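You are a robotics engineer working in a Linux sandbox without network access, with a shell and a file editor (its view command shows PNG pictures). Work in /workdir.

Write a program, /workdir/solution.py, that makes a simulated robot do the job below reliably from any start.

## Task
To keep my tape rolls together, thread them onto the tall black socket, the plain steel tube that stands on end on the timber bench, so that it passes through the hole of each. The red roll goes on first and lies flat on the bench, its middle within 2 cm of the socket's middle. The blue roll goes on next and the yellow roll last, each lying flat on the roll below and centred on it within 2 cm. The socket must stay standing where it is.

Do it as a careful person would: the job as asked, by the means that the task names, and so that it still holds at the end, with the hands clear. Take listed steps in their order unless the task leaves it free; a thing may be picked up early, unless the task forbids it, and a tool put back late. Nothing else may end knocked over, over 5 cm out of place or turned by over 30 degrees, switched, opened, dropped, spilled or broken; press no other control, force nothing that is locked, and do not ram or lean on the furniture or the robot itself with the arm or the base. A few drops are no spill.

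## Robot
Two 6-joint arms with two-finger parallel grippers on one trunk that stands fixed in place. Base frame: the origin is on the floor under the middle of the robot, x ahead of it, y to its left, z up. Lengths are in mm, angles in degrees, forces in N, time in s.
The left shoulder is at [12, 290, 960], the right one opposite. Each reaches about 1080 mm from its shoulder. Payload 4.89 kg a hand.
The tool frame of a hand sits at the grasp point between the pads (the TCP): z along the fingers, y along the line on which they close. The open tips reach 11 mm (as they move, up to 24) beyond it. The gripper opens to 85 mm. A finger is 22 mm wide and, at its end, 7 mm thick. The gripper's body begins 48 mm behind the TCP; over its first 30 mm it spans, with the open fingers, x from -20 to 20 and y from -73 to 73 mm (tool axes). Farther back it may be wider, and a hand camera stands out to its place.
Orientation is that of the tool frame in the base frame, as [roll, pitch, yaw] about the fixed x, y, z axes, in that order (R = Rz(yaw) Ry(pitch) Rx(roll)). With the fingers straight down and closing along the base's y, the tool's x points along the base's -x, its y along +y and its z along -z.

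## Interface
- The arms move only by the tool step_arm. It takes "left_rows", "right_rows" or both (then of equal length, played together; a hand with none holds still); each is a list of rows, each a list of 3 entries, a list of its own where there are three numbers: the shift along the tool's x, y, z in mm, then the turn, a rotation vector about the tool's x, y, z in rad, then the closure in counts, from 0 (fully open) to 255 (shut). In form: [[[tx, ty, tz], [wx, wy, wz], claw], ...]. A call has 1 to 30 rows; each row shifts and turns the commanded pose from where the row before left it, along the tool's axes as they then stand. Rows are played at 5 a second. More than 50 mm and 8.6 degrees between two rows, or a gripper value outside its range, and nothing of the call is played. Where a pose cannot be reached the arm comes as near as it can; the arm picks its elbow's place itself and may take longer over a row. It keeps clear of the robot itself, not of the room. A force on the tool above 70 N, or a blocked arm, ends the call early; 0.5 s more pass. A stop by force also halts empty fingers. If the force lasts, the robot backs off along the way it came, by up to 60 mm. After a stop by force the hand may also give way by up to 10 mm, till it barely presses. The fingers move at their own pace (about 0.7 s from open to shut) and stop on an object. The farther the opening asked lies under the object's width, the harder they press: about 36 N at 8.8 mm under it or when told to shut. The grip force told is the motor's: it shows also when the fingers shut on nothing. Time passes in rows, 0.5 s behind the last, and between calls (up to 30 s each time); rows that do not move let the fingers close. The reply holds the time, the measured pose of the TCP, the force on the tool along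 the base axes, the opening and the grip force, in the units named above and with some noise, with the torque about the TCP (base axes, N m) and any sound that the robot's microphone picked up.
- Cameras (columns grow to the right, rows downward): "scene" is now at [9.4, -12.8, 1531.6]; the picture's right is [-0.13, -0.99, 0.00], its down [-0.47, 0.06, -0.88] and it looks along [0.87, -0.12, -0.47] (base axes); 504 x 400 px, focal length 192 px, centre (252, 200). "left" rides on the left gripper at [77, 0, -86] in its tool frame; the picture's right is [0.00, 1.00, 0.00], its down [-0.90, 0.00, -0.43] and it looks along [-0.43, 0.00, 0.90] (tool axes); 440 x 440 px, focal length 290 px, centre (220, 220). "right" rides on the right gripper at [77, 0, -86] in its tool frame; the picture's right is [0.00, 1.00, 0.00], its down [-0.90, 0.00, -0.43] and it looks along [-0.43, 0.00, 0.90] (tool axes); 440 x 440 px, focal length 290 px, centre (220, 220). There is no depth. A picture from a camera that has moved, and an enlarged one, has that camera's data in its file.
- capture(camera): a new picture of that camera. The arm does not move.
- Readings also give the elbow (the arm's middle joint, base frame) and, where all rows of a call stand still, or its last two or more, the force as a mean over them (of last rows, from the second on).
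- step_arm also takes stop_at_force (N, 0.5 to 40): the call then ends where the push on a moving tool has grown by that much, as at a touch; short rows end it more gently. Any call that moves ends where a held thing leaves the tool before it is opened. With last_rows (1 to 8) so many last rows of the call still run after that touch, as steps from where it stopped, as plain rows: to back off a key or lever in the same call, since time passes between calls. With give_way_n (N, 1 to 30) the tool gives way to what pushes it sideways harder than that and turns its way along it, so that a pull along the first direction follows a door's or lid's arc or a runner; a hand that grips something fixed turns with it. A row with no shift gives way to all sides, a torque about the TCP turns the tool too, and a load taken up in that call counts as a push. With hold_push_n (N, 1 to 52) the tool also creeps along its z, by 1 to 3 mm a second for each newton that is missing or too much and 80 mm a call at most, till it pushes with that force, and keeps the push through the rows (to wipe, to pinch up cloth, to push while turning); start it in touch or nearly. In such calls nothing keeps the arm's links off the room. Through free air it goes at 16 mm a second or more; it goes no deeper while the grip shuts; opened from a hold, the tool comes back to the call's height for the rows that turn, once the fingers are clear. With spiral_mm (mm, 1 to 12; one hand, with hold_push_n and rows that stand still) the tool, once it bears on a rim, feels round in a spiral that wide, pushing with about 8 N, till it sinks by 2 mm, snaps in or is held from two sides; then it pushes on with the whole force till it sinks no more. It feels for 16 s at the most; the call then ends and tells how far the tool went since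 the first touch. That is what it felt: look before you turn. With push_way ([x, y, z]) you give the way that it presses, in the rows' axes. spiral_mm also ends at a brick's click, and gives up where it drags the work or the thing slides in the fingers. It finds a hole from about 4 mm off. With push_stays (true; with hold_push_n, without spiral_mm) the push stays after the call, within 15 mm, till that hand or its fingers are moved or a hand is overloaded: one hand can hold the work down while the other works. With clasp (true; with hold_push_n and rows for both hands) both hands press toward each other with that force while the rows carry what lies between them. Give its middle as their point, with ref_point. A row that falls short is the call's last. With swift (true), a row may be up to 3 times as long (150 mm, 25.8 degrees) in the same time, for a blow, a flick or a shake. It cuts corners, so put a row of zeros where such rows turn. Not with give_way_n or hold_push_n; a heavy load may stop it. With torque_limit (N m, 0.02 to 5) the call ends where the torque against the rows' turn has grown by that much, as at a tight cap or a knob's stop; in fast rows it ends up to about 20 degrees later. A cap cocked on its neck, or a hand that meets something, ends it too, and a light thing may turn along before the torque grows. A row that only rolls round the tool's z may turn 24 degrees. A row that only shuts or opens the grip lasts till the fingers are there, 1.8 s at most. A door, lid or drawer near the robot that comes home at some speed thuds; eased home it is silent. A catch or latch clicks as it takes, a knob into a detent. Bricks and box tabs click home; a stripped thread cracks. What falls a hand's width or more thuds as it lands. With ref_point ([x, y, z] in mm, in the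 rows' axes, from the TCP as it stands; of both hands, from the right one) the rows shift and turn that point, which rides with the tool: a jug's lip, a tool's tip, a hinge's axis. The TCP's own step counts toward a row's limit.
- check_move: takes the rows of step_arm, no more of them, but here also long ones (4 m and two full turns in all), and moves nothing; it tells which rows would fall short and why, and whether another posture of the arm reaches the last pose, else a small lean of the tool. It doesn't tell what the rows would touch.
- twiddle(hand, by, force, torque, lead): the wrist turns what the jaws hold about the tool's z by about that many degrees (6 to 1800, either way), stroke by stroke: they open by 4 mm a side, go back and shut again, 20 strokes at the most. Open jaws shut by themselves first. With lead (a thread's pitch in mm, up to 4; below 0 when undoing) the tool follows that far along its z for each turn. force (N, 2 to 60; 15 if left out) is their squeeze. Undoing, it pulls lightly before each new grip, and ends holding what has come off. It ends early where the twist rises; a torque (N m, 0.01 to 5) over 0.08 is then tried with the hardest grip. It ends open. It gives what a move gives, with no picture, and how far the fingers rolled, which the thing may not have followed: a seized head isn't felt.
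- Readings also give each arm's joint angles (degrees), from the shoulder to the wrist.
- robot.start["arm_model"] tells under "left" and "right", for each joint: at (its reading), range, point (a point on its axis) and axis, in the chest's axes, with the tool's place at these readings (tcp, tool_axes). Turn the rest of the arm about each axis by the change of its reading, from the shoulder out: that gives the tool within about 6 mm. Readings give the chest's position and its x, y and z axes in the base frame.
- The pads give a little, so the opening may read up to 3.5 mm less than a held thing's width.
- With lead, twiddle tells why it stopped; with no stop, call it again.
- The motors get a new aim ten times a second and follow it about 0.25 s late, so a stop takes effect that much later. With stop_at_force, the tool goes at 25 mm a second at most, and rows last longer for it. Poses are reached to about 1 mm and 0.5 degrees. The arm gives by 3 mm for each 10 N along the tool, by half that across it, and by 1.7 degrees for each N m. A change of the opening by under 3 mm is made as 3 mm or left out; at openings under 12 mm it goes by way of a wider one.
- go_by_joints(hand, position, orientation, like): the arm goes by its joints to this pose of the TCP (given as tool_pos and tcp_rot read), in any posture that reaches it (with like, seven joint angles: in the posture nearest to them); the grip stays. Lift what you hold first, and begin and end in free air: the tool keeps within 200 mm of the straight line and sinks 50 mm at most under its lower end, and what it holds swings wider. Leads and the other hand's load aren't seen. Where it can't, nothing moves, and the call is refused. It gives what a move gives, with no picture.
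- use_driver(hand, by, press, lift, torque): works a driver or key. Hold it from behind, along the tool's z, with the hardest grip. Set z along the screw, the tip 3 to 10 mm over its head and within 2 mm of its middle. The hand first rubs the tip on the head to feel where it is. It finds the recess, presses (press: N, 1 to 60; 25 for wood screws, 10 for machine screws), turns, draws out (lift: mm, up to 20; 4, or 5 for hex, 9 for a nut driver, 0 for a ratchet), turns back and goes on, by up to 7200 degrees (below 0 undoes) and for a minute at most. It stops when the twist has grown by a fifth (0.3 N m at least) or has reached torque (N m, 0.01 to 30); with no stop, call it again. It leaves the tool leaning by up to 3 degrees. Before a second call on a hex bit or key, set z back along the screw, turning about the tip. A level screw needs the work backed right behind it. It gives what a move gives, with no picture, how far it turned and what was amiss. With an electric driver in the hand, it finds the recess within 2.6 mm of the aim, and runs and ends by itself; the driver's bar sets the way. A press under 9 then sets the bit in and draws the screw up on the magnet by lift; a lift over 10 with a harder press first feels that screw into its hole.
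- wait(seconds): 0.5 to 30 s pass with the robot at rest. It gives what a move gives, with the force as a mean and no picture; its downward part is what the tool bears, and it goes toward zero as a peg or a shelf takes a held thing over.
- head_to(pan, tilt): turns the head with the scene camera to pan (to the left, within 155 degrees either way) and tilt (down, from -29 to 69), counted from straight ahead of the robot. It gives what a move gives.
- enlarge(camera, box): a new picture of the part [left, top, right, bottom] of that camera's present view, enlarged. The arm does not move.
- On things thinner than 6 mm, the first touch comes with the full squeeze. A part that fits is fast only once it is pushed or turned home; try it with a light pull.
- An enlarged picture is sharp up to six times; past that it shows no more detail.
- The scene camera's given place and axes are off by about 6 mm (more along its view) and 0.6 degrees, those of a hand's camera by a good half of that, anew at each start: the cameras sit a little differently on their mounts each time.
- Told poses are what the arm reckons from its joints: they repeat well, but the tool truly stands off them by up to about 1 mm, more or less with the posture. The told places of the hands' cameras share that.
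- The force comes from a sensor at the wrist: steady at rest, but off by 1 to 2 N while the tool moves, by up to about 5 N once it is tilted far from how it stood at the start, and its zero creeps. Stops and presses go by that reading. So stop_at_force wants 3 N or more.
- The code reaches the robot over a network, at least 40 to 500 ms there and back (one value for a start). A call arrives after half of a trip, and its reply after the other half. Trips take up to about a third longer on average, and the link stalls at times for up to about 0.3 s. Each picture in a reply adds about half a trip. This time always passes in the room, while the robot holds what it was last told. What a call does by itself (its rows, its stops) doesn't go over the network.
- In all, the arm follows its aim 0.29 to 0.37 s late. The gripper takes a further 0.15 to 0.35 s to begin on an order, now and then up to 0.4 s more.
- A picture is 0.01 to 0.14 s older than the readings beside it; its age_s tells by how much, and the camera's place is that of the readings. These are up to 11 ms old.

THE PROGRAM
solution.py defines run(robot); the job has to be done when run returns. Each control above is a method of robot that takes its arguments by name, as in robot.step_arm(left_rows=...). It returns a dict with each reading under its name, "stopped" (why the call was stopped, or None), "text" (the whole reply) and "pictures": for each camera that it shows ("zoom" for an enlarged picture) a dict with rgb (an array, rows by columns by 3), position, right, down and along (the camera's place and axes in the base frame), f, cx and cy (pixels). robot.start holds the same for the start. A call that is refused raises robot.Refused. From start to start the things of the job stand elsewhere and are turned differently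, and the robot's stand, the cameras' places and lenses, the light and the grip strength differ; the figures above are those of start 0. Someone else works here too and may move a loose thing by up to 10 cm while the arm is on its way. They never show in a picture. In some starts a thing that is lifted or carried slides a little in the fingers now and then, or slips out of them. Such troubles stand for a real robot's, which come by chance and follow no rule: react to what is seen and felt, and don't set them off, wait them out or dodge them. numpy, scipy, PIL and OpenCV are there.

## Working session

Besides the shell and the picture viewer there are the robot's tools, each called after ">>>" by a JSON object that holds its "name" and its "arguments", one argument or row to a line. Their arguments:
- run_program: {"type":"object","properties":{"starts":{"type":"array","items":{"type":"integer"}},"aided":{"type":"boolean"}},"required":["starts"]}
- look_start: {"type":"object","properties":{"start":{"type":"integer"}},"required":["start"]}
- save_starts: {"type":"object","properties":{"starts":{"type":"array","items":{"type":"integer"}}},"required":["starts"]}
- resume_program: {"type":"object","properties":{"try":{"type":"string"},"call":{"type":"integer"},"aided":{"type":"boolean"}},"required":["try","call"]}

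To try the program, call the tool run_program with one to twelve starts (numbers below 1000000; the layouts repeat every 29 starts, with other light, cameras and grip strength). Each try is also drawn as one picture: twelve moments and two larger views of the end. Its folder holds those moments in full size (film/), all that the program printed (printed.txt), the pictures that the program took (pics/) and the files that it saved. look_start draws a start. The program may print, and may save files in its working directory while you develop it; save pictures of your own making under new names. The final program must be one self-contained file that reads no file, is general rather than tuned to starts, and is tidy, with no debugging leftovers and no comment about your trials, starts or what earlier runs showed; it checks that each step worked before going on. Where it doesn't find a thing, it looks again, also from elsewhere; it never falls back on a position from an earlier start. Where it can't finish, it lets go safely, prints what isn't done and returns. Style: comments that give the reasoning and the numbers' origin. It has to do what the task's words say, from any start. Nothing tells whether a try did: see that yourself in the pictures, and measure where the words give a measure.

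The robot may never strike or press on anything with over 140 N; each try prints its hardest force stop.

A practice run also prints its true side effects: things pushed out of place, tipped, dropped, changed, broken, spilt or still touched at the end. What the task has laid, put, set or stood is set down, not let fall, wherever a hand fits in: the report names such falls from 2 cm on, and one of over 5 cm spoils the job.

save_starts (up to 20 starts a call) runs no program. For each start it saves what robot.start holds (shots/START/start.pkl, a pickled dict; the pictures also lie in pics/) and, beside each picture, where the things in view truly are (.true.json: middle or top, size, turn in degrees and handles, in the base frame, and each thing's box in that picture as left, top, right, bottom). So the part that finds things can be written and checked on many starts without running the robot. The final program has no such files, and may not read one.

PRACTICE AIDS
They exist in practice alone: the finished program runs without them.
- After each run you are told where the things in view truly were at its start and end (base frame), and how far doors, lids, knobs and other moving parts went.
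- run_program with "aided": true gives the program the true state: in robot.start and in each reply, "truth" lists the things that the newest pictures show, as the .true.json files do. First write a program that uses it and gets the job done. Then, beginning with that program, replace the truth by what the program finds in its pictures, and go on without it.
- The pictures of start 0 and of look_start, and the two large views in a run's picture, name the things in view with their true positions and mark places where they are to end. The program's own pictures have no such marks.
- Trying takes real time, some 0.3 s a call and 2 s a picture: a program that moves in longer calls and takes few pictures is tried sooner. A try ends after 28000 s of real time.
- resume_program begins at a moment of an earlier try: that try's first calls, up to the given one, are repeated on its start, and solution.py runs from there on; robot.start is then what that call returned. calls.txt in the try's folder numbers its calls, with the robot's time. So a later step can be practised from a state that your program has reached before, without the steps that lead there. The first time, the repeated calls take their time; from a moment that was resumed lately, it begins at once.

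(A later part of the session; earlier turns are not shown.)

View /workdir/runs/007_start6/film.png

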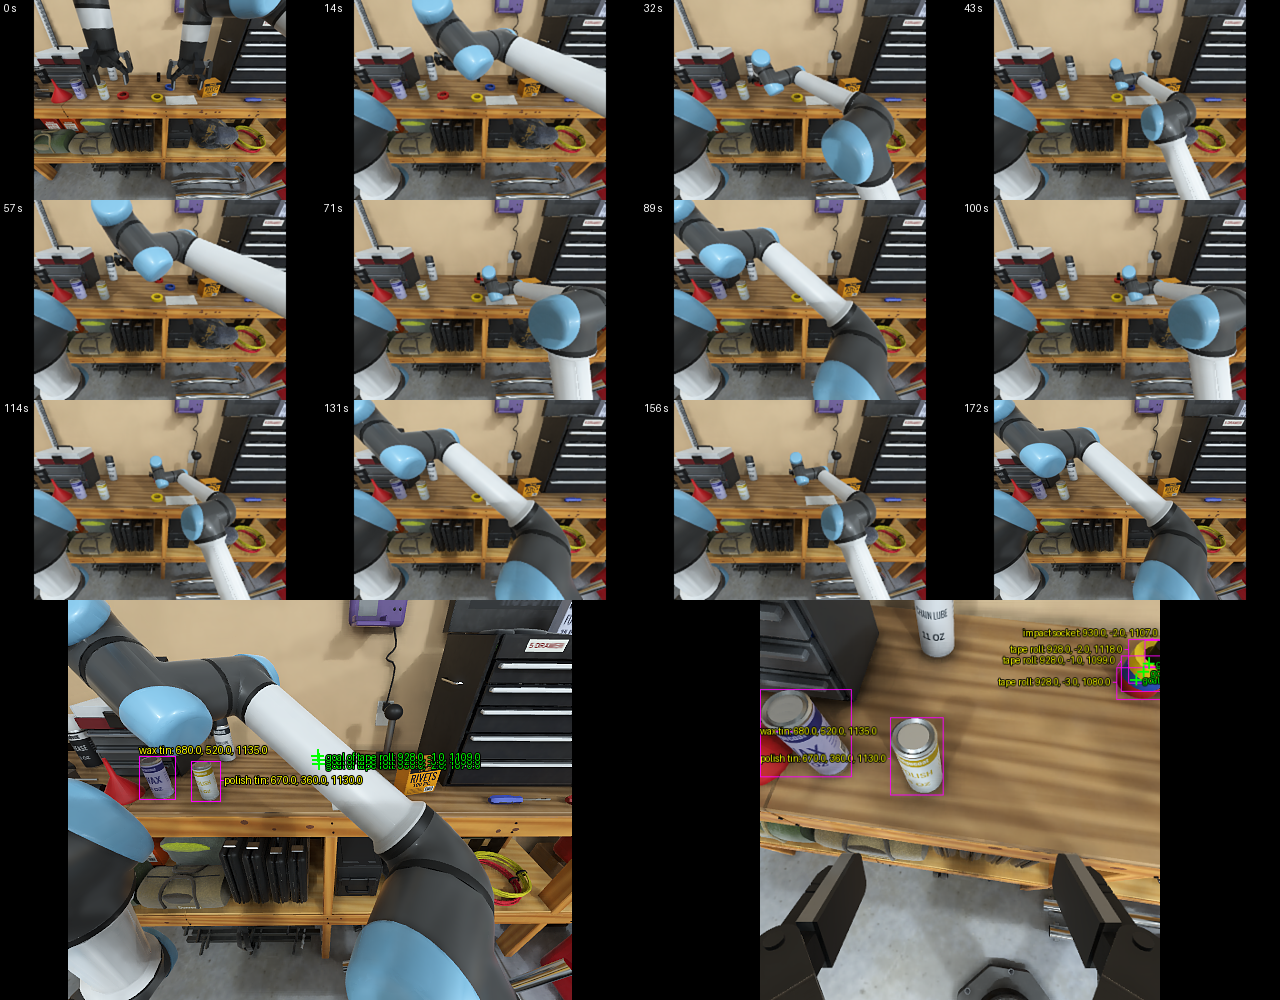

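```bash
cd /workdir && cat build.sh && wc src/*.py && cat src/p1_see.py
```

```text
cat src/p1_see.py src/p2_arm.py src/p3_job.py > solution.py
[ "$1" = final ] && sed -i '/#DBG/d' solution.py
python3 -m pyflakes solution.py 2>/dev/null; python3 -m py_compile solution.py
  381  2566 19024 src/p1_see.py
  180  1122  8719 src/p2_arm.py
  314  1669 15178 src/p3_job.py
  875  5357 42921 total
import cv2
import numpy as np
from scipy import ndimage
from scipy.optimize import least_squares
from scipy.spatial.transform import Rotation

ORDER = ("red", "blue", "yellow")
UP = np.array([0.0, 0.0, 1.0])

# Sizes of the things in mm, as measured on them.
ROLL_R, HOLE_R, ROLL_H = 39.6, 23.7, 19.0
SOCKET_R, SOCKET_H = 15.5, 75.0

# The hand, from its data sheet (tool axes, mm): the open pads' inner faces, their
# half width, and how far the tips reach beyond the TCP.
PAD_Y, PAD_X, TIP_Z = 42.6, 11.0, 11.0
FINGER_ROW = 250  # the open fingers cover the hand camera's picture from about row 255 down

# The grip. An upright hand would bring its palm (48 mm behind the TCP) down on the
# socket. Leaning by 46 degrees, with the TCP 3 mm short of the roll's middle, the
# palm's edge stays 24 mm from that middle, and the wrist 45 mm above the bench.
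LEAN, SETBACK = 46.0, 3.0
GRIP_HEIGHT = 18.5    # of the TCP: the tips' corners hang 17 mm under it on a roll
CARRY_HEIGHT = 122.0  # of the TCP: the roll's underside passes 28 mm over the socket
OPEN, GRIP = 0, 66    # counts; 66 asks for 65 mm, which gives the full 36 N on a roll
TOUCH = 4.0           # N; the moving sensor is off by up to 2 N
TIGHT, ROOMY = 3.0, 30.0  # mm of clearance: the least that is used, and plenty
ROUNDS = 14

# Places of the TCP for looks over the bench, before its edge and at the height at which
# the hands start. From there the camera covers the bench's whole depth.
LOOK_HEIGHT = 1350.0
STATIONS = [(500, -290), (500, -100), (500, 90), (500, 280)]
SPARE_STATIONS = [(440, -460), (420, -200), (540, 0), (400, 190), (420, 380)]
PARKING = (280, 640)

# The part of the room that is searched and mapped: all that the right hand reaches ahead.
MAP_X, MAP_Y, MAP_HEIGHT, CELL = (480, 1080), (-700, 620), 330, 6.0


# ---------------------------------------------------------------- pictures

class View:
    """A hand camera picture with its geometry and its pixels sorted by colour."""

    def __init__(self, picture):
        self.rgb = np.asarray(picture["rgb"], np.float32)
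        self.axes = np.array([picture["right"], picture["down"], picture["along"]], float)
        self.told = np.array(picture["position"], float)
        self.place = self.told
        self.f = picture["f"]
        self.middle = np.array([picture["cx"], picture["cy"]]) - 0.5  # as an array index

        # Log ratios of the channels, counted from the bench's wood, depend neither on the
        # light's strength nor on the camera's colour cast. Each limit below lies about
        # half way between the wood (0, 0) and the thing's own colour: red (1.0, -0.3),
        # blue (-0.7, -1.1), yellow (-0.1, 1.1); the orange carton has a above 0.06.
        log = np.log(cv2.GaussianBlur(self.rgb, (0, 0), 0.8) + 6)
        a, b, light = log[..., 0] - log[..., 1], log[..., 1] - log[..., 2], log.max(2)
        brown = (a > 0.08) & (a < 0.6) & (b > 0.2) & (b < 0.9) & (light > np.log(60))
        if brown.any():
            a, b, light = (c - np.median(c[brown]) for c in (a, b, light))
        masks = {
            "red": (a > 0.5) & (b < 0.3),
            "blue": (b < -0.7) & (a < -0.28),
            "yellow": (b > 0.5) & (a < 0.06),
            "wood": (a > -0.1) & (a < 0.14) & (b > -0.18) & (b < 0.28) & (light > -1.2),
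            "pale": (light > -0.8) & (a < -0.05) & (b > -0.7) & (b < -0.22),
            # The socket's side mirrors the wood; only its top face is a neutral black.
            "socket": (light < -1.1) & (a < 0.3) & (b > -0.7) & (b < 0.4),
            "socket top": (light < -1.1) & (a < 0.0) & (b > -0.7) & (b < -0.15),
        }
        self.masks = {}
        for name, mask in masks.items():
            # Opening drops the thin seams where two other colours blend into this one.
            mask = cv2.morphologyEx(mask.astype(np.uint8), cv2.MORPH_OPEN, np.ones((3, 3)))
            self.masks[name] = cv2.morphologyEx(mask, cv2.MORPH_CLOSE, np.ones((3, 3)))

    def correct(self, mount):
        """Put the camera where it truly sits; mount is in the camera's own axes."""
        self.place = self.told + mount @ self.axes

    def project(self, points):
        local = (points - self.place) @ self.axes.T
        return self.middle + self.f * local[..., :2] / np.maximum(local[..., 2:], 1.0)

    def rays(self, pixels):
        """Directions through pixels, scaled to a depth of 1."""
        return (pixels - self.middle) / self.f @ self.axes[:2] + self.axes[2]

    def sample(self, mask, points, last_row=None):
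        """For each point: is it in the picture, and is the mask set there?"""
        u, v = np.moveaxis(np.rint(self.project(points)).astype(int), -1, 0)
        rows, columns = mask.shape
        seen = (u >= 0) & (u < columns) & (v >= 0) & (v < (last_row or rows))
        return seen, seen & (mask[v.clip(0, rows - 1), u.clip(0, columns - 1)] > 0)


def mount_error(views, tool):
    """How far the camera sits off its told place, from where it shows the open pads.

    The told place is off by 3 to 4 mm, more than the 2.6 mm that a roll leaves to each
    pad. tool is the hand's pose for the first view. The pads stay put in the picture
    and are dark, so they stand out in the brightest of several views.
    """
    view, (tcp, axes) = views[0], tool
    bright = np.max([v.rgb.max(2) for v in views], axis=0)
    slope = ndimage.gaussian_filter(bright, 1.0, order=(0, 1))
    marks = []  # (side, the two ends of a pad's edge, rows and columns where it was seen)

    def columns(ends, rows, mount):
        local = (ends - view.told) @ view.axes.T - mount
        (u0, v0), (u1, v1) = view.middle + view.f * local[:, :2] / local[:, 2:]
        return u0 + (u1 - u0) * (rows - v0) / (v1 - v0)

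    mount = np.zeros(3)
    for reach in (22, 5):  # px to each side: first 8 mm of error, then what is left of it
        marks = []
        for side in (-1, 1):
            # The tip's edge and the lower edge of each pad, short of the rounded corner.
            for edge in ([(8, TIP_Z), (-4, TIP_Z)], [(-PAD_X, 3), (-PAD_X, -18)]):
                ends = tcp + np.array([(x, side * PAD_Y, z) for x, z in edge]) @ axes.T
                top, bottom = view.project(ends - mount @ view.axes)[:, 1]
                rows = np.arange(int(top), int(bottom))
                offsets = np.arange(-reach, reach + 0.1, 0.25)
                scan = columns(ends, rows, mount)[:, None] + offsets
                drop = -side * ndimage.map_coordinates(
                    slope, [np.broadcast_to(rows[:, None], scan.shape), scan], order=3)
                marks.append((ends, rows, scan[np.arange(len(rows)), drop.argmax(1)]))
        fit = least_squares(lambda m: np.concatenate([columns(e, r, m) - u for e, r, u in marks]),
                            mount, loss="soft_l1", f_scale=0.5)
        mount = fit.x
    return mount, np.mean(abs(fit.fun) < 1.5)


# ---------------------------------------------------------------- finding the things

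TURN = np.linspace(0, 2 * np.pi, 64, endpoint=False)
CIRCLE = np.column_stack([np.cos(TURN), np.sin(TURN)])


def outside(pixels, corners):
    """Signed distance of pixels from the convex hull of corners (inside: below 0)."""
    return (pixels @ CIRCLE.T - (corners @ CIRCLE.T).max(0)).max(1)


class Tube:
    """A roll, the socket or the socket's top face: a round body with a middle and an axis."""

    def __init__(self, name, centre, axis=UP):
        self.name, self.centre, self.axis = name, np.array(centre, float), axis
        self.radius = ROLL_R if name in ORDER else SOCKET_R
        self.height = {"socket": SOCKET_H, "socket top": 0.0}.get(name, ROLL_H)
        self.across = np.linalg.svd(axis[None])[2][1:]

    @property
    def tilt(self):
        return np.degrees(np.arccos(min(1.0, abs(self.axis[2]))))

    @property
    def bottom(self):
        return self.rims(self.radius)[..., 2].min()

    def moved(self, change):
        """Shifted by change[:3] and tipped by change[3:5], both in mm at the rim."""
        axis = self.axis + change[3:5] @ self.across / self.radius
        return Tube(self.name, self.centre + change[:3], axis / np.linalg.norm(axis))

    def rims(self, radius):
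        """The circles of that radius on the lower and on the upper face."""
        ends = self.centre + np.outer([-0.5, 0.5], self.axis * self.height)
        return ends[:, None] + radius * CIRCLE @ self.across

    def corners(self, view):
        return view.project(self.rims(self.radius)).reshape(-1, 2)

    def distance(self, points):
        """Signed distance of points from the body, its hole counted as filled."""
        along = (points - self.centre) @ self.axis
        out = np.linalg.norm((points - self.centre) @ self.across.T, axis=-1) - self.radius
        over = abs(along) - self.height / 2
        return np.where((out > 0) & (over > 0), np.hypot(out, over), np.maximum(out, over))

    def match(self, view):
        """Overlap (0 to 1) of the expected silhouette with the pixels of its colour nearby."""
        corners = self.corners(view)
        low, high = corners.min(0), corners.max(0)
        fringe = 0.15 * (high - low).min()
        pixels = np.rint(np.linspace(low - fringe, high + fringe, 40)).astype(int)
        pixels = np.stack(np.meshgrid(*pixels.T), -1).reshape(-1, 2)
        gap = outside(pixels, corners)
        mask = view.masks[self.name]
        seen = ((pixels >= 0) & (pixels < mask.shape[::-1])).all(1)
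        coloured = seen & (mask[pixels[:, 1] * seen, pixels[:, 0] * seen] > 0) & (gap < fringe)
        body = gap < 0
        if self.name in ORDER:
            # The hole's wall loses its colour at a grazing view, so it counts neither way.
            lower, upper = (outside(pixels, rim) < 0 for rim in view.project(self.rims(HOLE_R)))
            wall = upper & ~lower
            body, coloured = body & ~upper, coloured & ~wall
        return (body & coloured).sum() / max(1, (body | coloured).sum())


def outline(mask):
    """Points between set and unset pixels, as (column, row)."""
    v, u = np.nonzero(mask[:, 1:] != mask[:, :-1])
    w, x = np.nonzero(mask[1:] != mask[:-1])
    return np.vstack([np.column_stack([u + 0.5, v]), np.column_stack([x, w + 0.5])])


def fit_outline(tube, views, freedoms=3):
    """Move a tube so that its silhouette lies on the edges of its colour in all the views.

    freedoms: 2 shifts it on the level, 3 also in height, 5 also tips it.
    """
    def posed(x):
        return tube.moved(np.append(x[1:], np.zeros(5 - freedoms)))

    def misses(x, sets):
        # x[0]: blur makes a patch of colour a little too fat or too thin.
        guess = posed(x)
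        gaps = [outside(points, guess.corners(view)) - x[0] for view, points in sets]
        return np.append(np.concatenate(gaps), 2 * x[0])

    x = np.zeros(1 + freedoms)
    outlines = [outline(view.masks[tube.name]) for view in views]
    for band in (10.0, 4.0, 2.0):  # mm; edges farther off belong to something else
        sets = []
        for view, points in zip(views, outlines):
            width = 1 + band * view.f / np.linalg.norm(tube.centre - view.place)
            near = points[abs(outside(points, posed(x).corners(view))) < width]
            if len(near) > 20:
                sets.append((view, near[::1 + len(near) // 300]))
        if sets:
            x = least_squares(misses, x, args=(sets,), loss="cauchy", f_scale=band / 3, max_nfev=25).x
    return posed(x)


def fit_rims(roll, view):
    """From close above: place and tilt of a roll by the two rims of its upper face.

    Perspective sets a tilted ring's two circles off centre, by about 4 px for 10 degrees.
    """
    paint = view.rgb @ {"red": (1, -1, 0), "blue": (-1, 0, 1), "yellow": (0, 1, -1)}[roll.name]
    paint = ndimage.gaussian_filter(paint, 1.0)
    for reach in (7, 3):  # px to each side of where the rim is expected
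        offsets = np.arange(-reach, reach + 0.1, 0.25)
        rims = []
        for radius, away in ((ROLL_R, 1), (HOLE_R, -1)):
            rim = view.project(roll.rims(radius)[1])
            out = away * (rim - rim.mean(0))
            out /= np.linalg.norm(out, axis=1, keepdims=True)
            scan = rim[:, None] + offsets[:, None] * out[:, None]
            drop = -np.gradient(ndimage.map_coordinates(paint, [scan[..., 1], scan[..., 0]], mode="nearest"), axis=1)
            k = drop.argmax(1)
            clear = (k > 0) & (k < len(offsets) - 1) & (drop.max(1) > 0.3 * np.median(drop.max(1)))
            rims.append((radius, scan[np.arange(len(k)), k][clear]))

        def misses(x):
            guess = roll.moved(x)
            return np.concatenate([outside(points, view.project(guess.rims(r)[1])) for r, points in rims] + [x[3:] / 10])

        roll = roll.moved(least_squares(misses, np.zeros(5), loss="cauchy", f_scale=0.7, max_nfev=25).x)
    return roll


def find_roll(name, views):
    """The roll of that colour, wherever it is and however it lies; None if none fits."""
    found = []
    for view in views:
        count, labels, stats, _ = cv2.connectedComponentsWithStats(view.masks[name])
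        for k in range(1, count):
            if stats[k, cv2.CC_STAT_AREA] < 250:  # a fifth of a roll at 500 mm
                continue
            # A ring's longest extent is its diameter however it lies: that gives the range.
            pixel, radius = cv2.minEnclosingCircle(np.argwhere(labels == k)[:, ::-1].astype(np.float32))
            guess = Tube(name, view.place + view.rays(np.array(pixel)) * ROLL_R * view.f / radius)
            guess = fit_outline(guess, [view])
            showing = [v for v in views if guess.match(v) > 0.35]
            if showing:
                guess = fit_outline(guess, showing)
                found.append((max(guess.match(v) for v in showing), guess))
    score, roll = max(found, key=lambda f: f[0], default=(0, None))
    return roll if score > 0.6 else None


def find_socket(views, bench):
    """The bare socket: where most views show a slim black post with light on both sides."""
    places = np.stack(np.meshgrid(np.arange(*MAP_X, 5.0), np.arange(*MAP_Y, 5.0), [bench]), -1).reshape(-1, 1, 3)
    axis = places + np.outer(np.linspace(5, SOCKET_H - 2, 5), UP)
    votes = np.zeros(len(places))
    for view in views:
        side = np.cross(axis - view.place, UP)
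        side /= np.linalg.norm(side, axis=-1, keepdims=True) + 1e-9
        dark = [view.sample(view.masks["socket"], axis + side * SOCKET_R * k, FINGER_ROW)[1].mean(1)
                for k in (-1.6, -0.6, 0.6, 1.6)]
        votes += np.clip(np.minimum(dark[1], dark[2]) - np.maximum(dark[0], dark[3]), 0, None)
    guess = Tube("socket", places[votes.argmax(), 0] + UP * SOCKET_H / 2)
    showing = [v for v in views if guess.match(v) > 0.4]
    if len(showing) < 2:
        return None
    guess = fit_outline(guess, showing, freedoms=2)
    return guess if max(guess.match(v) for v in showing) > 0.65 else None


def socket_in(roll, views, bench):
    """The socket, if its top face shows over this roll's hole in at least two views."""
    play = np.arange(-9, 9.1, 1.5)  # the hole leaves 8 mm to each side
    places = np.stack(np.meshgrid(roll.centre[0] + play, roll.centre[1] + play, [bench + SOCKET_H]), -1).reshape(-1, 1, 3)
    disc = places + 0.8 * SOCKET_R * np.column_stack([CIRCLE[::8], np.zeros(8)])
    black = np.array([v.sample(v.masks["socket"], disc, FINGER_ROW)[1].mean(1) for v in views])
    k = black.sum(0).argmax()
    if (black[:, k] > 0.7).sum() < 2:
        return None
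    return Tube("socket", places[k, 0] - UP * SOCKET_H / 2)


# ---------------------------------------------------------------- what stands in the way

def flat_cloth(view, views, bench):
    """Mask of the pale patches that lie flat, such as a rag.

    Laid onto the bench's plane, the outline of a flat thing is the same from another
    place too; of a pale tin only the foot, about a quarter of its outline, agrees.
    """
    cloth = np.zeros_like(view.masks["pale"])
    contours, _ = cv2.findContours(view.masks["pale"][:FINGER_ROW], cv2.RETR_EXTERNAL, cv2.CHAIN_APPROX_NONE)
    for contour in contours:
        pixels = contour[:, 0]
        pixels = pixels[((pixels > 0) & (pixels < [cloth.shape[1] - 1, FINGER_ROW - 1])).all(1)]
        if len(pixels) < 60:
            continue
        rays = view.rays(pixels)
        points = view.place + rays * (bench + 2 - view.place[2]) / rays[:, 2:]
        for other in views:
            if np.linalg.norm(other.place - view.place) > 150:
                edge = cv2.morphologyEx(other.masks["pale"], cv2.MORPH_GRADIENT, np.ones((9, 9)))
                seen, agrees = other.sample(edge, points, FINGER_ROW)
                if seen.mean() > 0.5 and agrees.sum() > 0.8 * seen.sum():
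                    cv2.fillPoly(cloth, [contour], 1)
    return cv2.dilate(cloth, np.ones((9, 9)))


class Clutter:
    """Distances to whatever else stands on the bench.

    Space through which some view shows bare wood is free. What is left, where it stands
    on the bench without a gap, is taken as solid; so is all that no view covers.
    """

    def __init__(self, views, bench, known):
        xs, ys = np.arange(*MAP_X, CELL), np.arange(*MAP_Y, CELL)
        zs = bench + np.arange(CELL / 2, MAP_HEIGHT, CELL)
        self.origin = np.array([xs[0], ys[0], zs[0]])
        grid = np.stack(np.meshgrid(xs, ys, zs, indexing="ij"), -1)
        free, bare = np.zeros(grid.shape[:3], bool), np.zeros(grid.shape[:2], bool)
        for view in views:
            ground = view.masks["wood"].copy()
            for tube in known:  # these are reckoned with by their exact shape
                if tube.match(view) > 0.3:
                    hull = cv2.convexHull(np.rint(tube.corners(view)).astype(np.int32))
                    cv2.fillConvexPoly(ground, hull, 1)
                    cv2.polylines(ground, [hull], True, 1, 7)  # with its blurred edge and shadow
            bare |= view.sample(ground, grid[:, :, 0], FINGER_ROW)[1]
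            free |= view.sample(ground | flat_cloth(view, views, bench), grid, FINGER_ROW)[1]

        # The bench begins where its wood does; rays nearer than that meet the floor.
        before = xs < xs[int(np.median(bare.argmax(0)[bare.any(0)]))] + 3 * CELL
        free[before], bare[before] = True, False
        # Places on the bare bench, and how far it stays bare around each of them.
        self.spots, self.room = grid[:, :, 0][bare] - UP * CELL / 2, CELL * ndimage.distance_transform_edt(bare)[bare]

        gap = free[:, :, :-2] & free[:, :, 1:-1] & free[:, :, 2:]
        self.levels = np.where(gap.any(2), gap.argmax(2), len(zs))
        solid = np.arange(len(zs)) < self.levels[..., None]
        self.field = CELL * np.where(solid, 0.5 - ndimage.distance_transform_edt(solid),
                                     ndimage.distance_transform_edt(~solid) - 0.5)

    def distance(self, points):
        cells = (points - self.origin) / CELL
        return ndimage.map_coordinates(self.field, cells.T, order=1, mode="nearest")
```

```bash
cd /workdir && cat src/p2_arm.py
```

```text
# ---------------------------------------------------------------- the arm

def turn(vector):
    return cv2.Rodrigues(np.asarray(vector, float))[0]


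def turn_between(first, second):
    """Rotation vector from one set of axes to another, in the first one's axes."""
    return Rotation.from_matrix(first.T @ second).as_rotvec()


def heading(azimuth):
    return np.array([np.cos(np.radians(azimuth)), np.sin(np.radians(azimuth)), 0.0])


def leaning(azimuth, lean=LEAN):
    """Tool axes: fingers down and forward along the azimuth, closing level, camera on top."""
    sine, cosine = np.sin(np.radians(lean)), np.cos(np.radians(lean))
    x, z = heading(azimuth) * cosine + UP * sine, heading(azimuth) * sine - UP * cosine
    return np.column_stack([x, np.cross(z, x), z])


def hand_points(opening):
    """Points on the hand's skin in tool axes, from the tips to 78 mm behind the TCP.

    The data sheet gives the tips and the body for open jaws; in between, the fingers
    widen as the hand camera shows them. Shut jaws reach 13 mm farther.
    """
    shut = 1 - opening / (2 * PAD_Y)
    points = []
    for z, outer, half in ((11, 50, 11), (0, 50, 11), (-3, 60, 11), (-14, 60, 11), (-26, 66, 14), (-37, 73, 14)):
        for y in (PAD_Y, outer):
            points += [(i * half, j * (y - shut * PAD_Y), z + 13 * shut) for i in (-1, 1) for j in (-1, 1)]
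    points += [(x, y, z) for x in (-20, 20) for y in np.linspace(-73, 73, 13) for z in (-48, -63, -78)]
    return np.array(points, float)


class Pose:
    """A pose of the TCP with the joint angles that reach it."""

    def __init__(self, tcp, axes, joints):
        self.tcp, self.axes, self.joints = tcp, axes, joints

    @property
    def side(self):
        """With the camera on top, the last joint stands near one of its two ends, so the
        hand can point either right (-1) or left (+1) of the arm's plane, not straight on."""
        return np.sign(self.joints[5])


class Model:
    """Kinematics and shape of the right arm."""

    MOVING = [0, 1, 3, 4, 5, 6]  # the third of the seven readings belongs to no joint

    def __init__(self, start):
        model = start["arm_model"]["right"]
        chest, origin = np.array(start["chest axes"]).T, np.array(start["chest position"])
        self.rest, self.range, points, axes = (np.array(model[key])[self.MOVING] for key in ("at", "range", "point", "axis"))
        self.points, self.axes = points @ chest.T + origin, axes @ chest.T
        self.axes /= np.linalg.norm(self.axes, axis=1, keepdims=True)
        self.tcp = chest @ model["tcp"] + origin
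        self.tool = Rotation.from_matrix(chest @ np.array(model["tool_axes"]).T).as_matrix()

    def forward(self, joints):
        """The TCP, the tool axes, and a point on each joint's axis with its direction."""
        rotation, shift, points, axes = np.eye(3), np.zeros(3), [], []
        for point, axis, angle in zip(self.points, self.axes, np.radians(joints - self.rest)):
            points.append(rotation @ point + shift)
            axes.append(rotation @ axis)
            rotation = rotation @ turn(axis * angle)
            shift = points[-1] - rotation @ point
        return rotation @ self.tcp + shift, rotation @ self.tool, np.array(points), np.array(axes)

    def solve(self, tcp, axes):
        """The elbow-up Pose for this TCP, or None where a joint would be near its end."""
        joints = np.array([20.0, 30, 90, 160, 90, -180])  # hand leaning forward over the bench
        for _ in range(40):
            at, tool, points, directions = self.forward(joints)
            miss = np.r_[tcp - at, 300 * tool @ turn_between(tool, axes)]  # 1 rad counts as 300 mm
            if np.linalg.norm(miss) < 0.3:
                joints[5] = (joints[5] + 180) % 360 - 180
                spare = np.minimum(joints - self.range[:, 0], self.range[:, 1] - joints)
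                # A stretched elbow and a flat wrist are singular: keep off both.
                usable = spare.min() > 5 and spare[2] > 12 and 25 < joints[4] < 155
                return Pose(tcp, axes, joints) if usable else None
            jacobian = np.vstack([np.cross(directions, at - points).T, 300 * directions.T])
            step = np.degrees(np.linalg.solve(jacobian.T @ jacobian + 25 * np.eye(6), jacobian.T @ miss))
            joints += step * min(1, 20 / abs(step).max())
        return None

    def shape(self, joints, hand):
        """Middles and radii of balls that cover the hand, the wrist and the forearm."""
        tcp, tool, (_, _, elbow, first, second, _), _ = self.forward(joints)
        third = tcp - 242 * tool[:, 2]  # where the last two axes cross
        balls = [tcp + hand @ tool.T, [tcp + tool @ [77, 0, -96]]]
        # The housings are 42 mm in radius in the head camera and end 70 mm past a crossing.
        for start, end in ((tcp - 105 * tool[:, 2], third), (third, second), (second, first), (elbow, first)):
            length = np.linalg.norm(end - start)
            balls.append(np.linspace(start, end + 30 * (end - start) / length, int(length / 25) + 3))
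        balls = np.vstack(balls)
        radii = np.full(len(balls), 44.0)
        radii[:len(hand)], radii[len(hand)] = 0.0, 28.0  # skin points; the camera's case
        return balls, radii


class Trouble(Exception):
    """A step did not work; the job is taken up again from a fresh look."""


class Hand:
    """The right hand: moves, grip and camera."""

    def __init__(self, robot):
        self.robot, self.state, self.model = robot, robot.start, Model(robot.start)
        self.claw, self.holding, self.mount = OPEN, False, None

    @property
    def pose(self):
        axes = Rotation.from_euler("xyz", self.state["right_tcp_rot"], degrees=True).as_matrix()
        joints = np.array(self.state["right_joint angles"])[Model.MOVING]
        return Pose(np.array(self.state["right_tool_pos"]), axes, joints)

    @property
    def roll_between_pads(self):
        # A roll reads 79 to 80 mm across; empty jaws go on to the 65 mm that GRIP asks.
        return 75 < self.state["right_width"] < 83

    def play(self, poses, guard=None):
        """Go through (tcp, axes) poses, one a row. True if a touch ended a guarded move."""
        tcp, axes, rows = self.pose.tcp, self.pose.axes, []
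        for next_tcp, next_axes in poses:
            rows.append([((next_tcp - tcp) @ axes).tolist(), turn_between(axes, next_axes).tolist(), self.claw])
            tcp, axes = next_tcp, next_axes
        # The arm follows 0.3 s late: two still rows let it settle for a picture.
        rows += [[[0, 0, 0], [0, 0, 0], self.claw]] * 2
        options = {"stop_at_force": guard} if guard else {}
        for first in range(0, len(rows), 30):
            self.state = self.robot.step_arm(right_rows=rows[first:first + 30], **options)
            stopped = self.state["stopped"]
            if self.holding and (not self.roll_between_pads or "left the tool" in (stopped or "")):
                self.holding = False
                raise Trouble("the roll slipped out of the fingers")
            if stopped and guard:
                return True
            if stopped:
                raise Trouble(f"the arm was stopped: {stopped}")
        if np.linalg.norm(self.pose.tcp - tcp) > 5:
            raise Trouble("the arm fell short of its aim")
        return False

    def line(self, tcp, step=30.0, guard=None):
        """Move straight without turning, by at most step mm a row."""
        now = self.pose
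        count = int(np.linalg.norm(tcp - now.tcp) / step) + 1
        return self.play([(p, now.axes) for p in np.linspace(now.tcp, tcp, count + 1)[1:]], guard)

    def swing(self, route):
        """Go through Poses evenly in the joints, which keeps each joint within its range."""
        step = 30 if self.holding else 42  # mm a row; the limits are 50 mm and 8.6 degrees
        poses, last = [], self.pose
        for goal in route:
            fine = [self.model.forward(q)[:2] for q in np.linspace(last.joints, goal.joints, 21)]
            need = max(max(np.linalg.norm(b[0] - a[0]) / step, np.degrees(np.linalg.norm(turn_between(a[1], b[1]))) / 7)
                       for a, b in zip(fine, fine[1:]))
            poses += [self.model.forward(q)[:2] for q in np.linspace(last.joints, goal.joints, int(20 * need) + 2)[1:]]
            last = goal
        self.play(poses)

    def jaws(self, claw):
        self.claw, self.holding = claw, False
        self.play([(self.pose.tcp, self.pose.axes)] * 3)  # they may start 0.75 s late

    def look(self):
        view = View(self.robot.capture(camera="right")["pictures"]["right"])
        if self.mount is not None:
            view.correct(self.mount)
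        return view
```

```bash
cd /workdir && cat src/p3_job.py
```

```text
# ---------------------------------------------------------------- the bench as last seen

class Scene:
    """What a set of views shows: the bench's height, the socket, the rolls, the clutter."""

    def __init__(self, views, bench):
        rolls = {name: find_roll(name, views) for name in ORDER}
        rolls = {name: roll for name, roll in rolls.items() if roll}
        if bench is None and rolls:
            bench = float(np.median([roll.bottom for roll in rolls.values()]))
        self.bench, self.loose, self.stack, self.socket, self.clutter = bench, rolls, [], None, None
        if bench is None:
            return
        for roll in sorted(rolls.values(), key=lambda r: r.bottom):
            around = socket_in(roll, views, bench)
            if around:
                self.socket, self.stack = around, self.rolls_up_to(roll, around, views)
        self.socket = self.socket or find_socket(views, bench)
        for roll in self.stack:
            self.loose.pop(roll.name, None)
        self.clutter = Clutter(views, bench, self.things)

    def rolls_up_to(self, top, socket, views):
        """The rolls on the socket; those under the top one show as bands of colour."""
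        stack = []
        for level in range(round((top.bottom - self.bench) / ROLL_H)):
            middle = np.append(socket.centre[:2], self.bench + (level + 0.5) * ROLL_H)
            share = dict.fromkeys(ORDER, 0.0)
            for view in views:
                facing = np.degrees(np.arctan2(*(view.place - middle)[1::-1]))
                band = middle + ROLL_R * np.array([heading(facing + a) for a in range(-50, 51, 10)])
                for name in ORDER:
                    share[name] += view.sample(view.masks[name], band, FINGER_ROW)[1].mean()
            share[top.name] = -1.0
            stack.append(Tube(max(share, key=share.get), middle))
        return stack + [top]

    @property
    def things(self):
        return [*self.loose.values(), *self.stack, *([self.socket] if self.socket else [])]

    @property
    def missing(self):
        seen = [thing.name for thing in self.things]
        return [name for name in ("socket", *ORDER) if name not in seen]

    def distance(self, points, but=()):
        gaps = [thing.distance(points) for thing in self.things if thing not in but]
        return np.min([self.clutter.distance(points), *gaps], axis=0)


# ---------------------------------------------------------------- the job

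class Job:
    def __init__(self, robot):
        self.robot, self.hand = robot, Hand(robot)
        self.model = self.hand.model
        self.scene = self.bench = None
        self.carried = None  # the held roll's middle in tool axes

    # ---- planning

    def clearance(self, joints, but=(), opening=2 * PAD_Y):
        """The least gap between the arm, with what it carries, and the things on the bench."""
        points = hand_points(opening)
        if self.hand.holding:
            rim = Tube("red", np.zeros(3)).rims(ROLL_R)[0, ::4] @ leaning(0)
            points = np.vstack([points, self.carried + rim])
        balls, radii = self.model.shape(joints, points)
        return (self.scene.distance(balls, but) - radii).min()

    def holds(self, middle, but):
        """For each side of the wrist, the roomiest way to hold a roll at this place.

        Gives {side: (clearance, Pose there, Pose at the carrying height above it)}.
        """
        best, worth = {}, {}
        for azimuth in range(-75, 91, 5):
            axes = leaning(azimuth)
            tcp = middle - SETBACK * heading(azimuth) + UP * (GRIP_HEIGHT - ROLL_H / 2)
            low = self.model.solve(tcp, axes)
            high = low and self.model.solve(np.append(tcp[:2], self.bench + CARRY_HEIGHT), axes)
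            if not high or high.side != low.side:
                continue
            gap = self.clearance(low.joints, but)
            # Beyond ROOMY more room is worth nothing; then a straight wrist reaches best.
            value = min(gap, ROOMY) - 0.05 * abs(abs(low.joints[5]) - 162)
            if value > worth.get(low.side, -np.inf):
                worth[low.side], best[low.side] = value, (gap, low, high)
        return best

    def travel(self, goal):
        """Go to a Pose: directly if that is clear, else by the lowest clear way over things."""
        now = self.hand.pose
        if self.scene is None:
            return self.hand.swing([goal])
        enough = min(ROOMY, self.clearance(now.joints), self.clearance(goal.joints)) - 5
        best, best_gap = None, -np.inf
        for level in np.arange(min(now.tcp[2], goal.tcp[2]), LOOK_HEIGHT + 41, 40):
            route = [self.model.solve(np.append(p.tcp[:2], level), p.axes)
                     for p in (now, goal) if level > p.tcp[2] + 1]
            if not all(route):
                continue
            route.append(goal)
            gap = min(self.clearance(q) for a, b in zip([now] + route, route)
                      for q in np.linspace(a.joints, b.joints, int(abs(a.joints - b.joints).max() / 2) + 3))
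            if gap > best_gap:
                best, best_gap = route, gap
            if gap >= enough:
                break
        print("   travel", goal.tcp.round(), len(best), round(best_gap), round(enough)) #DBG
        if best_gap < min(0, enough):
            raise Trouble("there is no clear way for the arm")
        self.hand.swing(best)

    def station(self, x, y, side=-1):
        """A Pose for a look over the bench, turned as little from straight ahead as may be."""
        poses = (self.model.solve(np.array([x, y, LOOK_HEIGHT]), leaning(azimuth))
                 for azimuth in sorted(range(-40, 81, 4), key=abs))
        return next(pose for pose in poses if pose and pose.side == side)

    def turn_wrist(self, side):
        """The last joint goes the long way round, high up and before the bench."""
        if self.hand.pose.side != side:
            self.travel(self.station(*STATIONS[1], side=-side))
            self.hand.swing([self.station(*STATIONS[1], side=side)])

    # ---- looking

    def park_left_arm(self):
        """Straight out to the left at its own height, clear of the right arm's sweep."""
        state = self.robot.start
        axes = Rotation.from_euler("xyz", state["left_tcp_rot"], degrees=True).as_matrix()
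        way = (np.array(PARKING) - state["left_tool_pos"][:2]) @ axes[:2]
        count = int(np.linalg.norm(way) / 45) + 1
        self.hand.state = self.robot.step_arm(left_rows=[[(way / count).tolist(), [0, 0, 0], OPEN]] * count)

    def survey(self):
        """Look along the bench; if something isn't seen, from further places too."""
        if self.scene:
            self.turn_wrist(-1)
        views = []
        for stations in (STATIONS, SPARE_STATIONS):
            if self.hand.pose.tcp[1] > 0:
                stations = stations[::-1]
            for x, y in stations:
                self.travel(self.station(x, y))
                views.append(self.hand.look())
            if self.hand.mount is None:
                mount, agreement = mount_error(views[::-1], (self.hand.pose.tcp, self.hand.pose.axes))
                if agreement < 0.7:
                    raise Trouble("the fingers don't show clearly in the hand camera")
                self.hand.mount = mount
                for view in views:
                    view.correct(mount)
            scene = Scene(views, self.bench)
            if scene.clutter:
                self.scene, self.bench = scene, scene.bench
            print("   scene", self.bench, [(t.name, t.centre.round(1).tolist()) for t in scene.things], len(scene.stack)) #DBG
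            if not scene.missing:
                return
        raise Trouble("not found: " + ", ".join(scene.missing))

    def roll_below(self, name, near, within):
        """The roll in a new picture from above, if it is so many mm from the given place."""
        view = self.hand.look()
        roll = find_roll(name, [view])
        if roll is None or np.linalg.norm(roll.centre - near) > within + 10:
            raise Trouble(f"the {name} roll is not where it was")
        roll = fit_rims(roll, view)
        print("   see", name, roll.centre.round(1), round(roll.tilt, 1), round(roll.match(view), 2)) #DBG
        if np.linalg.norm(roll.centre - near) > within or roll.match(view) < 0.7:
            raise Trouble(f"the {name} roll is not where it was")
        return roll, view

    def roll_in_hand(self, name):
        pose = self.hand.pose
        roll, view = self.roll_below(name, pose.tcp + pose.axes @ self.carried, 15)
        self.carried = (roll.centre - pose.tcp) @ pose.axes
        return roll, view

    # ---- handling

    def pick(self, roll, low, high):
        """Take the roll across its outside, checking its place twice on the way down."""
        hand, offset = self.hand, low.tcp - roll.centre
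        self.travel(high)
        seen, _ = self.roll_below(roll.name, roll.centre, 12)
        hand.line(seen.centre + offset + UP * 35)  # the tips 19 mm over the roll
        seen, _ = self.roll_below(roll.name, seen.centre, 8)
        aim = seen.centre + offset
        hand.line(np.append(aim[:2], hand.pose.tcp[2] - 8))
        if hand.line(aim, step=5, guard=TOUCH):
            if hand.pose.tcp[2] > aim[2] + 7:
                raise Trouble(f"a finger came down on something at the {roll.name} roll")
            hand.line(hand.pose.tcp + UP * 3)  # the tips are on the bench, and grow as they shut
        hand.jaws(GRIP)
        print("   grip", hand.state["right_width"], hand.state["right_grip_force"], hand.pose.tcp) #DBG
        if not hand.roll_between_pads:
            raise Trouble(f"the fingers missed the {roll.name} roll")
        seen, _ = self.roll_below(roll.name, hand.pose.tcp - offset, 7)
        hand.holding, self.carried = True, (seen.centre - hand.pose.tcp) @ hand.pose.axes
        del self.scene.loose[roll.name]
        hand.line(np.append(hand.pose.tcp[:2], high.tcp[2]), step=15)

    def lower(self, name, floor):
        """Lower the held roll until it lies at the height floor, then let go and rise."""
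        hand = self.hand
        for _ in range(3):
            pose = hand.pose
            bottom = (pose.tcp + pose.axes @ self.carried)[2] - ROLL_H / 2
            touched = hand.line(pose.tcp - UP * (bottom - floor + 6), step=5, guard=TOUCH)
            # The roll may have slid in the fingers, so its height is taken from a picture.
            view = hand.look()
            roll = fit_outline(Tube(name, hand.pose.tcp + hand.pose.axes @ self.carried), [view])
            print("   down", touched, hand.pose.tcp, round(roll.bottom - floor, 1)) #DBG
            if touched and roll.bottom < floor + 8:
                hand.jaws(OPEN)
                return self.rise()
            if touched:
                hand.line(hand.pose.tcp + UP * 3)
        raise Trouble(f"the {name} roll does not come down")

    def rise(self):
        tcp = self.hand.pose.tcp
        if self.bench is not None and tcp[2] < self.bench + CARRY_HEIGHT - 5:
            self.hand.line(np.append(tcp[:2], self.bench + CARRY_HEIGHT), step=15)

    def thread(self, name, high):
        """Bring the held roll's hole over the socket by sight, and lower it along it."""
        hand, scene = self.hand, self.scene
        self.travel(high)
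        top = Tube("socket top", scene.socket.centre + UP * SOCKET_H / 2)
        for _ in range(4):
            # One picture shows both, so the camera's and the arm's errors cancel.
            roll, view = self.roll_in_hand(name)
            top = fit_outline(top, [view], freedoms=2)
            print("   top", top.centre.round(1), round(top.match(view), 2)) #DBG
            if top.match(view) < 0.6:
                raise Trouble("the socket is not where it was")
            if roll.tilt > 10:  # at 10 degrees the hole has narrowed by 4 mm
                raise Trouble(f"the {name} roll hangs askew in the fingers")
            # Staying 1.5 mm short gives the palm that much more room behind the socket.
            forward = np.cross(UP, hand.pose.axes[:, 1])
            miss = (top.centre - roll.centre - 1.5 * forward) * [1, 1, 0]
            if np.linalg.norm(miss) < 1.5:
                self.lower(name, self.bench + len(scene.stack) * ROLL_H)
                scene.stack.append(Tube(name, np.append(top.centre[:2], self.bench + (len(scene.stack) + 0.5) * ROLL_H)))
                return
            hand.line(hand.pose.tcp + miss)
        raise Trouble("the hole does not come over the socket")

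    def set_aside(self, name):
        """Put the held roll down on the nearest patch of bare bench with room around it."""
        scene, now = self.scene, self.hand.pose
        spots = scene.clutter.spots[scene.clutter.room > ROLL_R + 10]
        room = scene.distance(spots + UP * ROLL_H / 2)
        worth = np.minimum(room, 110) - 0.15 * np.linalg.norm(spots[:, :2] - now.tcp[:2], axis=1)
        for k in np.argsort(-worth)[:200:20]:
            gap, _, high = self.holds(spots[k] + UP * ROLL_H / 2, ()).get(now.side, (-1, None, None))
            if gap > TIGHT:
                self.travel(high)
                self.lower(name, self.bench)
                scene.loose[name] = Tube(name, spots[k] + UP * ROLL_H / 2)
                return
        raise Trouble("there is no free place to put the roll down")

    def next_roll(self):
        scene = self.scene
        name = self.name = ORDER[len(scene.stack)]
        roll = scene.loose[name]
        goal = np.append(scene.socket.centre[:2], self.bench + (len(scene.stack) + 0.5) * ROLL_H)
        picks = self.holds(roll.centre, [roll])
        places = self.holds(goal, [roll, scene.socket, *scene.stack])
        # The wrist keeps its side while it holds a roll, so one side has to serve both ends.
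        gaps = {side: min(picks[side][0], places[side][0]) for side in picks if side in places}
        print("   plan", name, {s: (round(v[0]), round(v[1].joints[5])) for s, v in picks.items()}, {s: (round(v[0]), round(v[1].joints[5])) for s, v in places.items()}) #DBG
        side = max(gaps, key=lambda s: (min(gaps[s], ROOMY / 2), -s), default=None)
        if side is None or gaps[side] < TIGHT:
            raise Trouble(f"the hand has no room for the {name} roll")
        self.turn_wrist(side)
        self.pick(roll, *picks[side][1:])
        self.thread(name, places[side][2])

    def free_hand(self):
        """After a trouble: put down what is held, open, and rise."""
        if self.hand.holding:
            try:
                self.rise()
                self.set_aside(self.name)
            except Trouble as trouble:
                print(trouble)
        self.hand.jaws(OPEN)
        self.rise()

    def work(self):
        self.park_left_arm()
        for _ in range(ROUNDS):
            try:
                self.survey()
                if len(self.scene.stack) == len(ORDER):
                    return
                self.next_roll()
            except Trouble as trouble:
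                print(trouble)
                self.free_hand()


def run(robot):
    job = Job(robot)
    job.work()
    print([t.name for t in job.scene.stack])
```

```bash
cd /workdir && ls runs/ && ls runs/007_start6/pics | tail -12 && cat runs/007_start6/printed.txt | cut -c1-260 && cat sheet.py
```

```text
003_start0
004_start1
004_start10
004_start13
004_start3
004_start4
004_start6
004_start7
004_start9
005_start1
006_start13
006_start17
006_start3
006_start6
006_start7
006_start9
007_start6
112_right.json
112_right.png
115_right.json
115_right.png
120_right.json
120_right.png
122_right.json
122_right.png
124_right.json
124_right.png
126_right.json
126_right.png
   scene 1068.7023171395804 [('red', [689.1, 242.2, 1078.2]), ('blue', [806.6, -91.9, 1077.8]), ('yellow', [661.8, 7.3, 1078.9]), ('socket', [927.0, -2.9, 1106.2])] 0
   plan red {np.float64(-1.0): (31, -169), np.float64(1.0): (50, 160)} {np.float64(-1.0): (32, -160), np.float64(1.0): (-20, 169)}
   travel [ 686.  241. 1191.] 2 31 25
   see red [ 688.8  242.9 1078.2] 0.6 0.96
   see red [ 689.   243.2 1078.3] 0.0 0.99
   grip 79.6 27.5 [ 685.7  241.2 1087.1]
   see red [ 689.4  242.8 1078.4] 0.7 0.98
   travel [ 924.   -3. 1191.] 1 29 25
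   see red [ 930.6   -4.  1179.2] 6.2 0.98
   top [ 929.6   -2.1 1143.7] 0.79
   see red [ 928.6   -1.9 1179.7] 5.8 0.98
   top [ 929.7   -2.  1143.7] 0.8
   down True [ 922.6   -1.3 1092. ] 2.9
   travel [ 500. -290. 1350.] 1 41 25
   travel [ 500. -100. 1350.] 1 141 25
   travel [ 500.   90. 1350.] 1 143 25
   travel [ 500.  280. 1350.] 1 155 25
   scene 1068.7023171395804 [('blue', [806.3, -92.0, 1078.3]), ('yellow', [662.0, 7.2, 1078.6]), ('red', [926.6, -4.4, 1077.9]), ('socket', [917.6, -1.4, 1106.2])] 1
   plan blue {np.float64(-1.0): (37, -158), np.float64(1.0): (-6, 166)} {np.float64(-1.0): (55, -160), np.float64(1.0): (-16, 170)}
   travel [ 803.  -91. 1191.] 1 37 25
   see blue [ 806.9  -91.  1079.4] 2.5 1.0
   see blue [ 807.2  -91.1 1078.6] 0.5 0.99
   grip 79.6 28.3 [ 803.8  -90.5 1088.2]
   see blue [ 807.4  -90.9 1078.3] 0.7 0.96
the roll slipped out of the fingers
   travel [ 500. -290. 1350.] 1 28 25
   travel [ 500. -100. 1350.] 1 137 25
   travel [ 500.   90. 1350.] 1 140 25
   travel [ 500.  280. 1350.] 1 148 25
   scene 1068.7023171395804 [('blue', [807.9, -90.9, 1078.5]), ('yellow', [661.9, 7.2, 1079.1]), ('red', [926.9, -4.1, 1077.8]), ('socket', [917.9, -2.6, 1106.2])] 1
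   plan blue {np.float64(-1.0): (37, -158), np.float64(1.0): (-8, 166)} {np.float64(-1.0): (54, -160), np.float64(1.0): (-17, 170)}
   travel [ 805.  -90. 1191.] 1 37 25
   see blue [ 808.7  -90.  1079.4] 2.6 0.98
   see blue [ 809.   -90.1 1078.8] 0.5 0.99
   grip 79.2 27.8 [ 806.   -89.7 1088.3]
   see blue [ 809.2  -89.9 1078.4] 0.6 0.98
   travel [ 915.   -2. 1191.] 1 33 25
   see blue [ 917.8   -2.8 1180.4] 0.8 0.94
   top [ 928.9   -2.4 1143.7] 0.81
   see blue [ 927.5   -1.6 1181. ] 0.8 0.95
   top [ 929.1   -2.1 1143.7] 0.85
   down True [ 924.7   -1.5 1107.1] -0.6
   travel [ 500. -290. 1350.] 1 40 25
   travel [ 500. -100. 1350.] 1 141 25
   travel [ 500.   90. 1350.] 1 143 25
   travel [ 500.  280. 1350.] 1 148 25
   scene 1068.7023171395804 [('yellow', [662.0, 7.1, 1078.4]), ('red', [919.5, -2.8, 1078.2]), ('blue', [927.0, -2.8, 1097.4]), ('socket', [919.5, -2.8, 1106.2])] 2
   plan yellow {np.float64(-1.0): (145, -161), np.float64(1.0): (99, 161)} {np.float64(-1.0): (35, -160), np.float64(1.0): (-7, 170)}
   travel [ 659.    7. 1191.] 1 87 25
   see yellow [ 661.8    7.8 1079.6] 2.7 0.94
   see yellow [ 662.2    8.1 1078.6] 0.5 0.97
   grip 78.9 27.7 [ 659.1    7.3 1087.9]
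   see yellow [ 662.1    7.9 1078.7] 0.5 0.98
   travel [ 917.   -3. 1191.] 1 34 25
   see yellow [ 919.5   -2.6 1178.2] 0.7 0.98
   top [ 929.5   -2.1 1143.7] 0.82
   see yellow [ 928.4   -2.  1178.3] 0.7 0.95
   top [ 929.9   -2.3 1143.7] 0.94
   down True [ 925.3   -1.6 1130. ] 0.7
   travel [ 500. -290. 1350.] 1 41 25
   travel [ 500. -100. 1350.] 1 141 25
   travel [ 500.   90. 1350.] 1 144 25
   travel [ 500.  280. 1350.] 1 148 25
   scene 1068.7023171395804 [('red', [922.9, -2.6, 1078.2]), ('blue', [922.9, -2.6, 1097.2]), ('yellow', [931.9, -2.6, 1114.5]), ('socket', [922.9, -2.6, 1106.2])] 3
['red', 'blue', 'yellow']
import sys,glob
from PIL import Image, ImageDraw
def sheet(files,out,cols=4,sz=440):
    rows=(len(files)+cols-1)//cols
    W=Image.new('RGB',(sz*cols,sz*rows))
    for j,f in enumerate(files):
        im=Image.open(f).convert('RGB'); k=sz/max(im.size); im=im.resize((int(im.size[0]*k),int(im.size[1]*k)),Image.LANCZOS)
        ImageDraw.Draw(im).text((2,2),'/'.join(f.split('/')[-3:]),fill=(0,255,0))
        W.paste(im,(sz*(j%cols),sz*(j//cols)))
    W.save(out)
if __name__=='__main__': sheet(sys.argv[4:],sys.argv[1],int(sys.argv[2]),int(sys.argv[3]))
```

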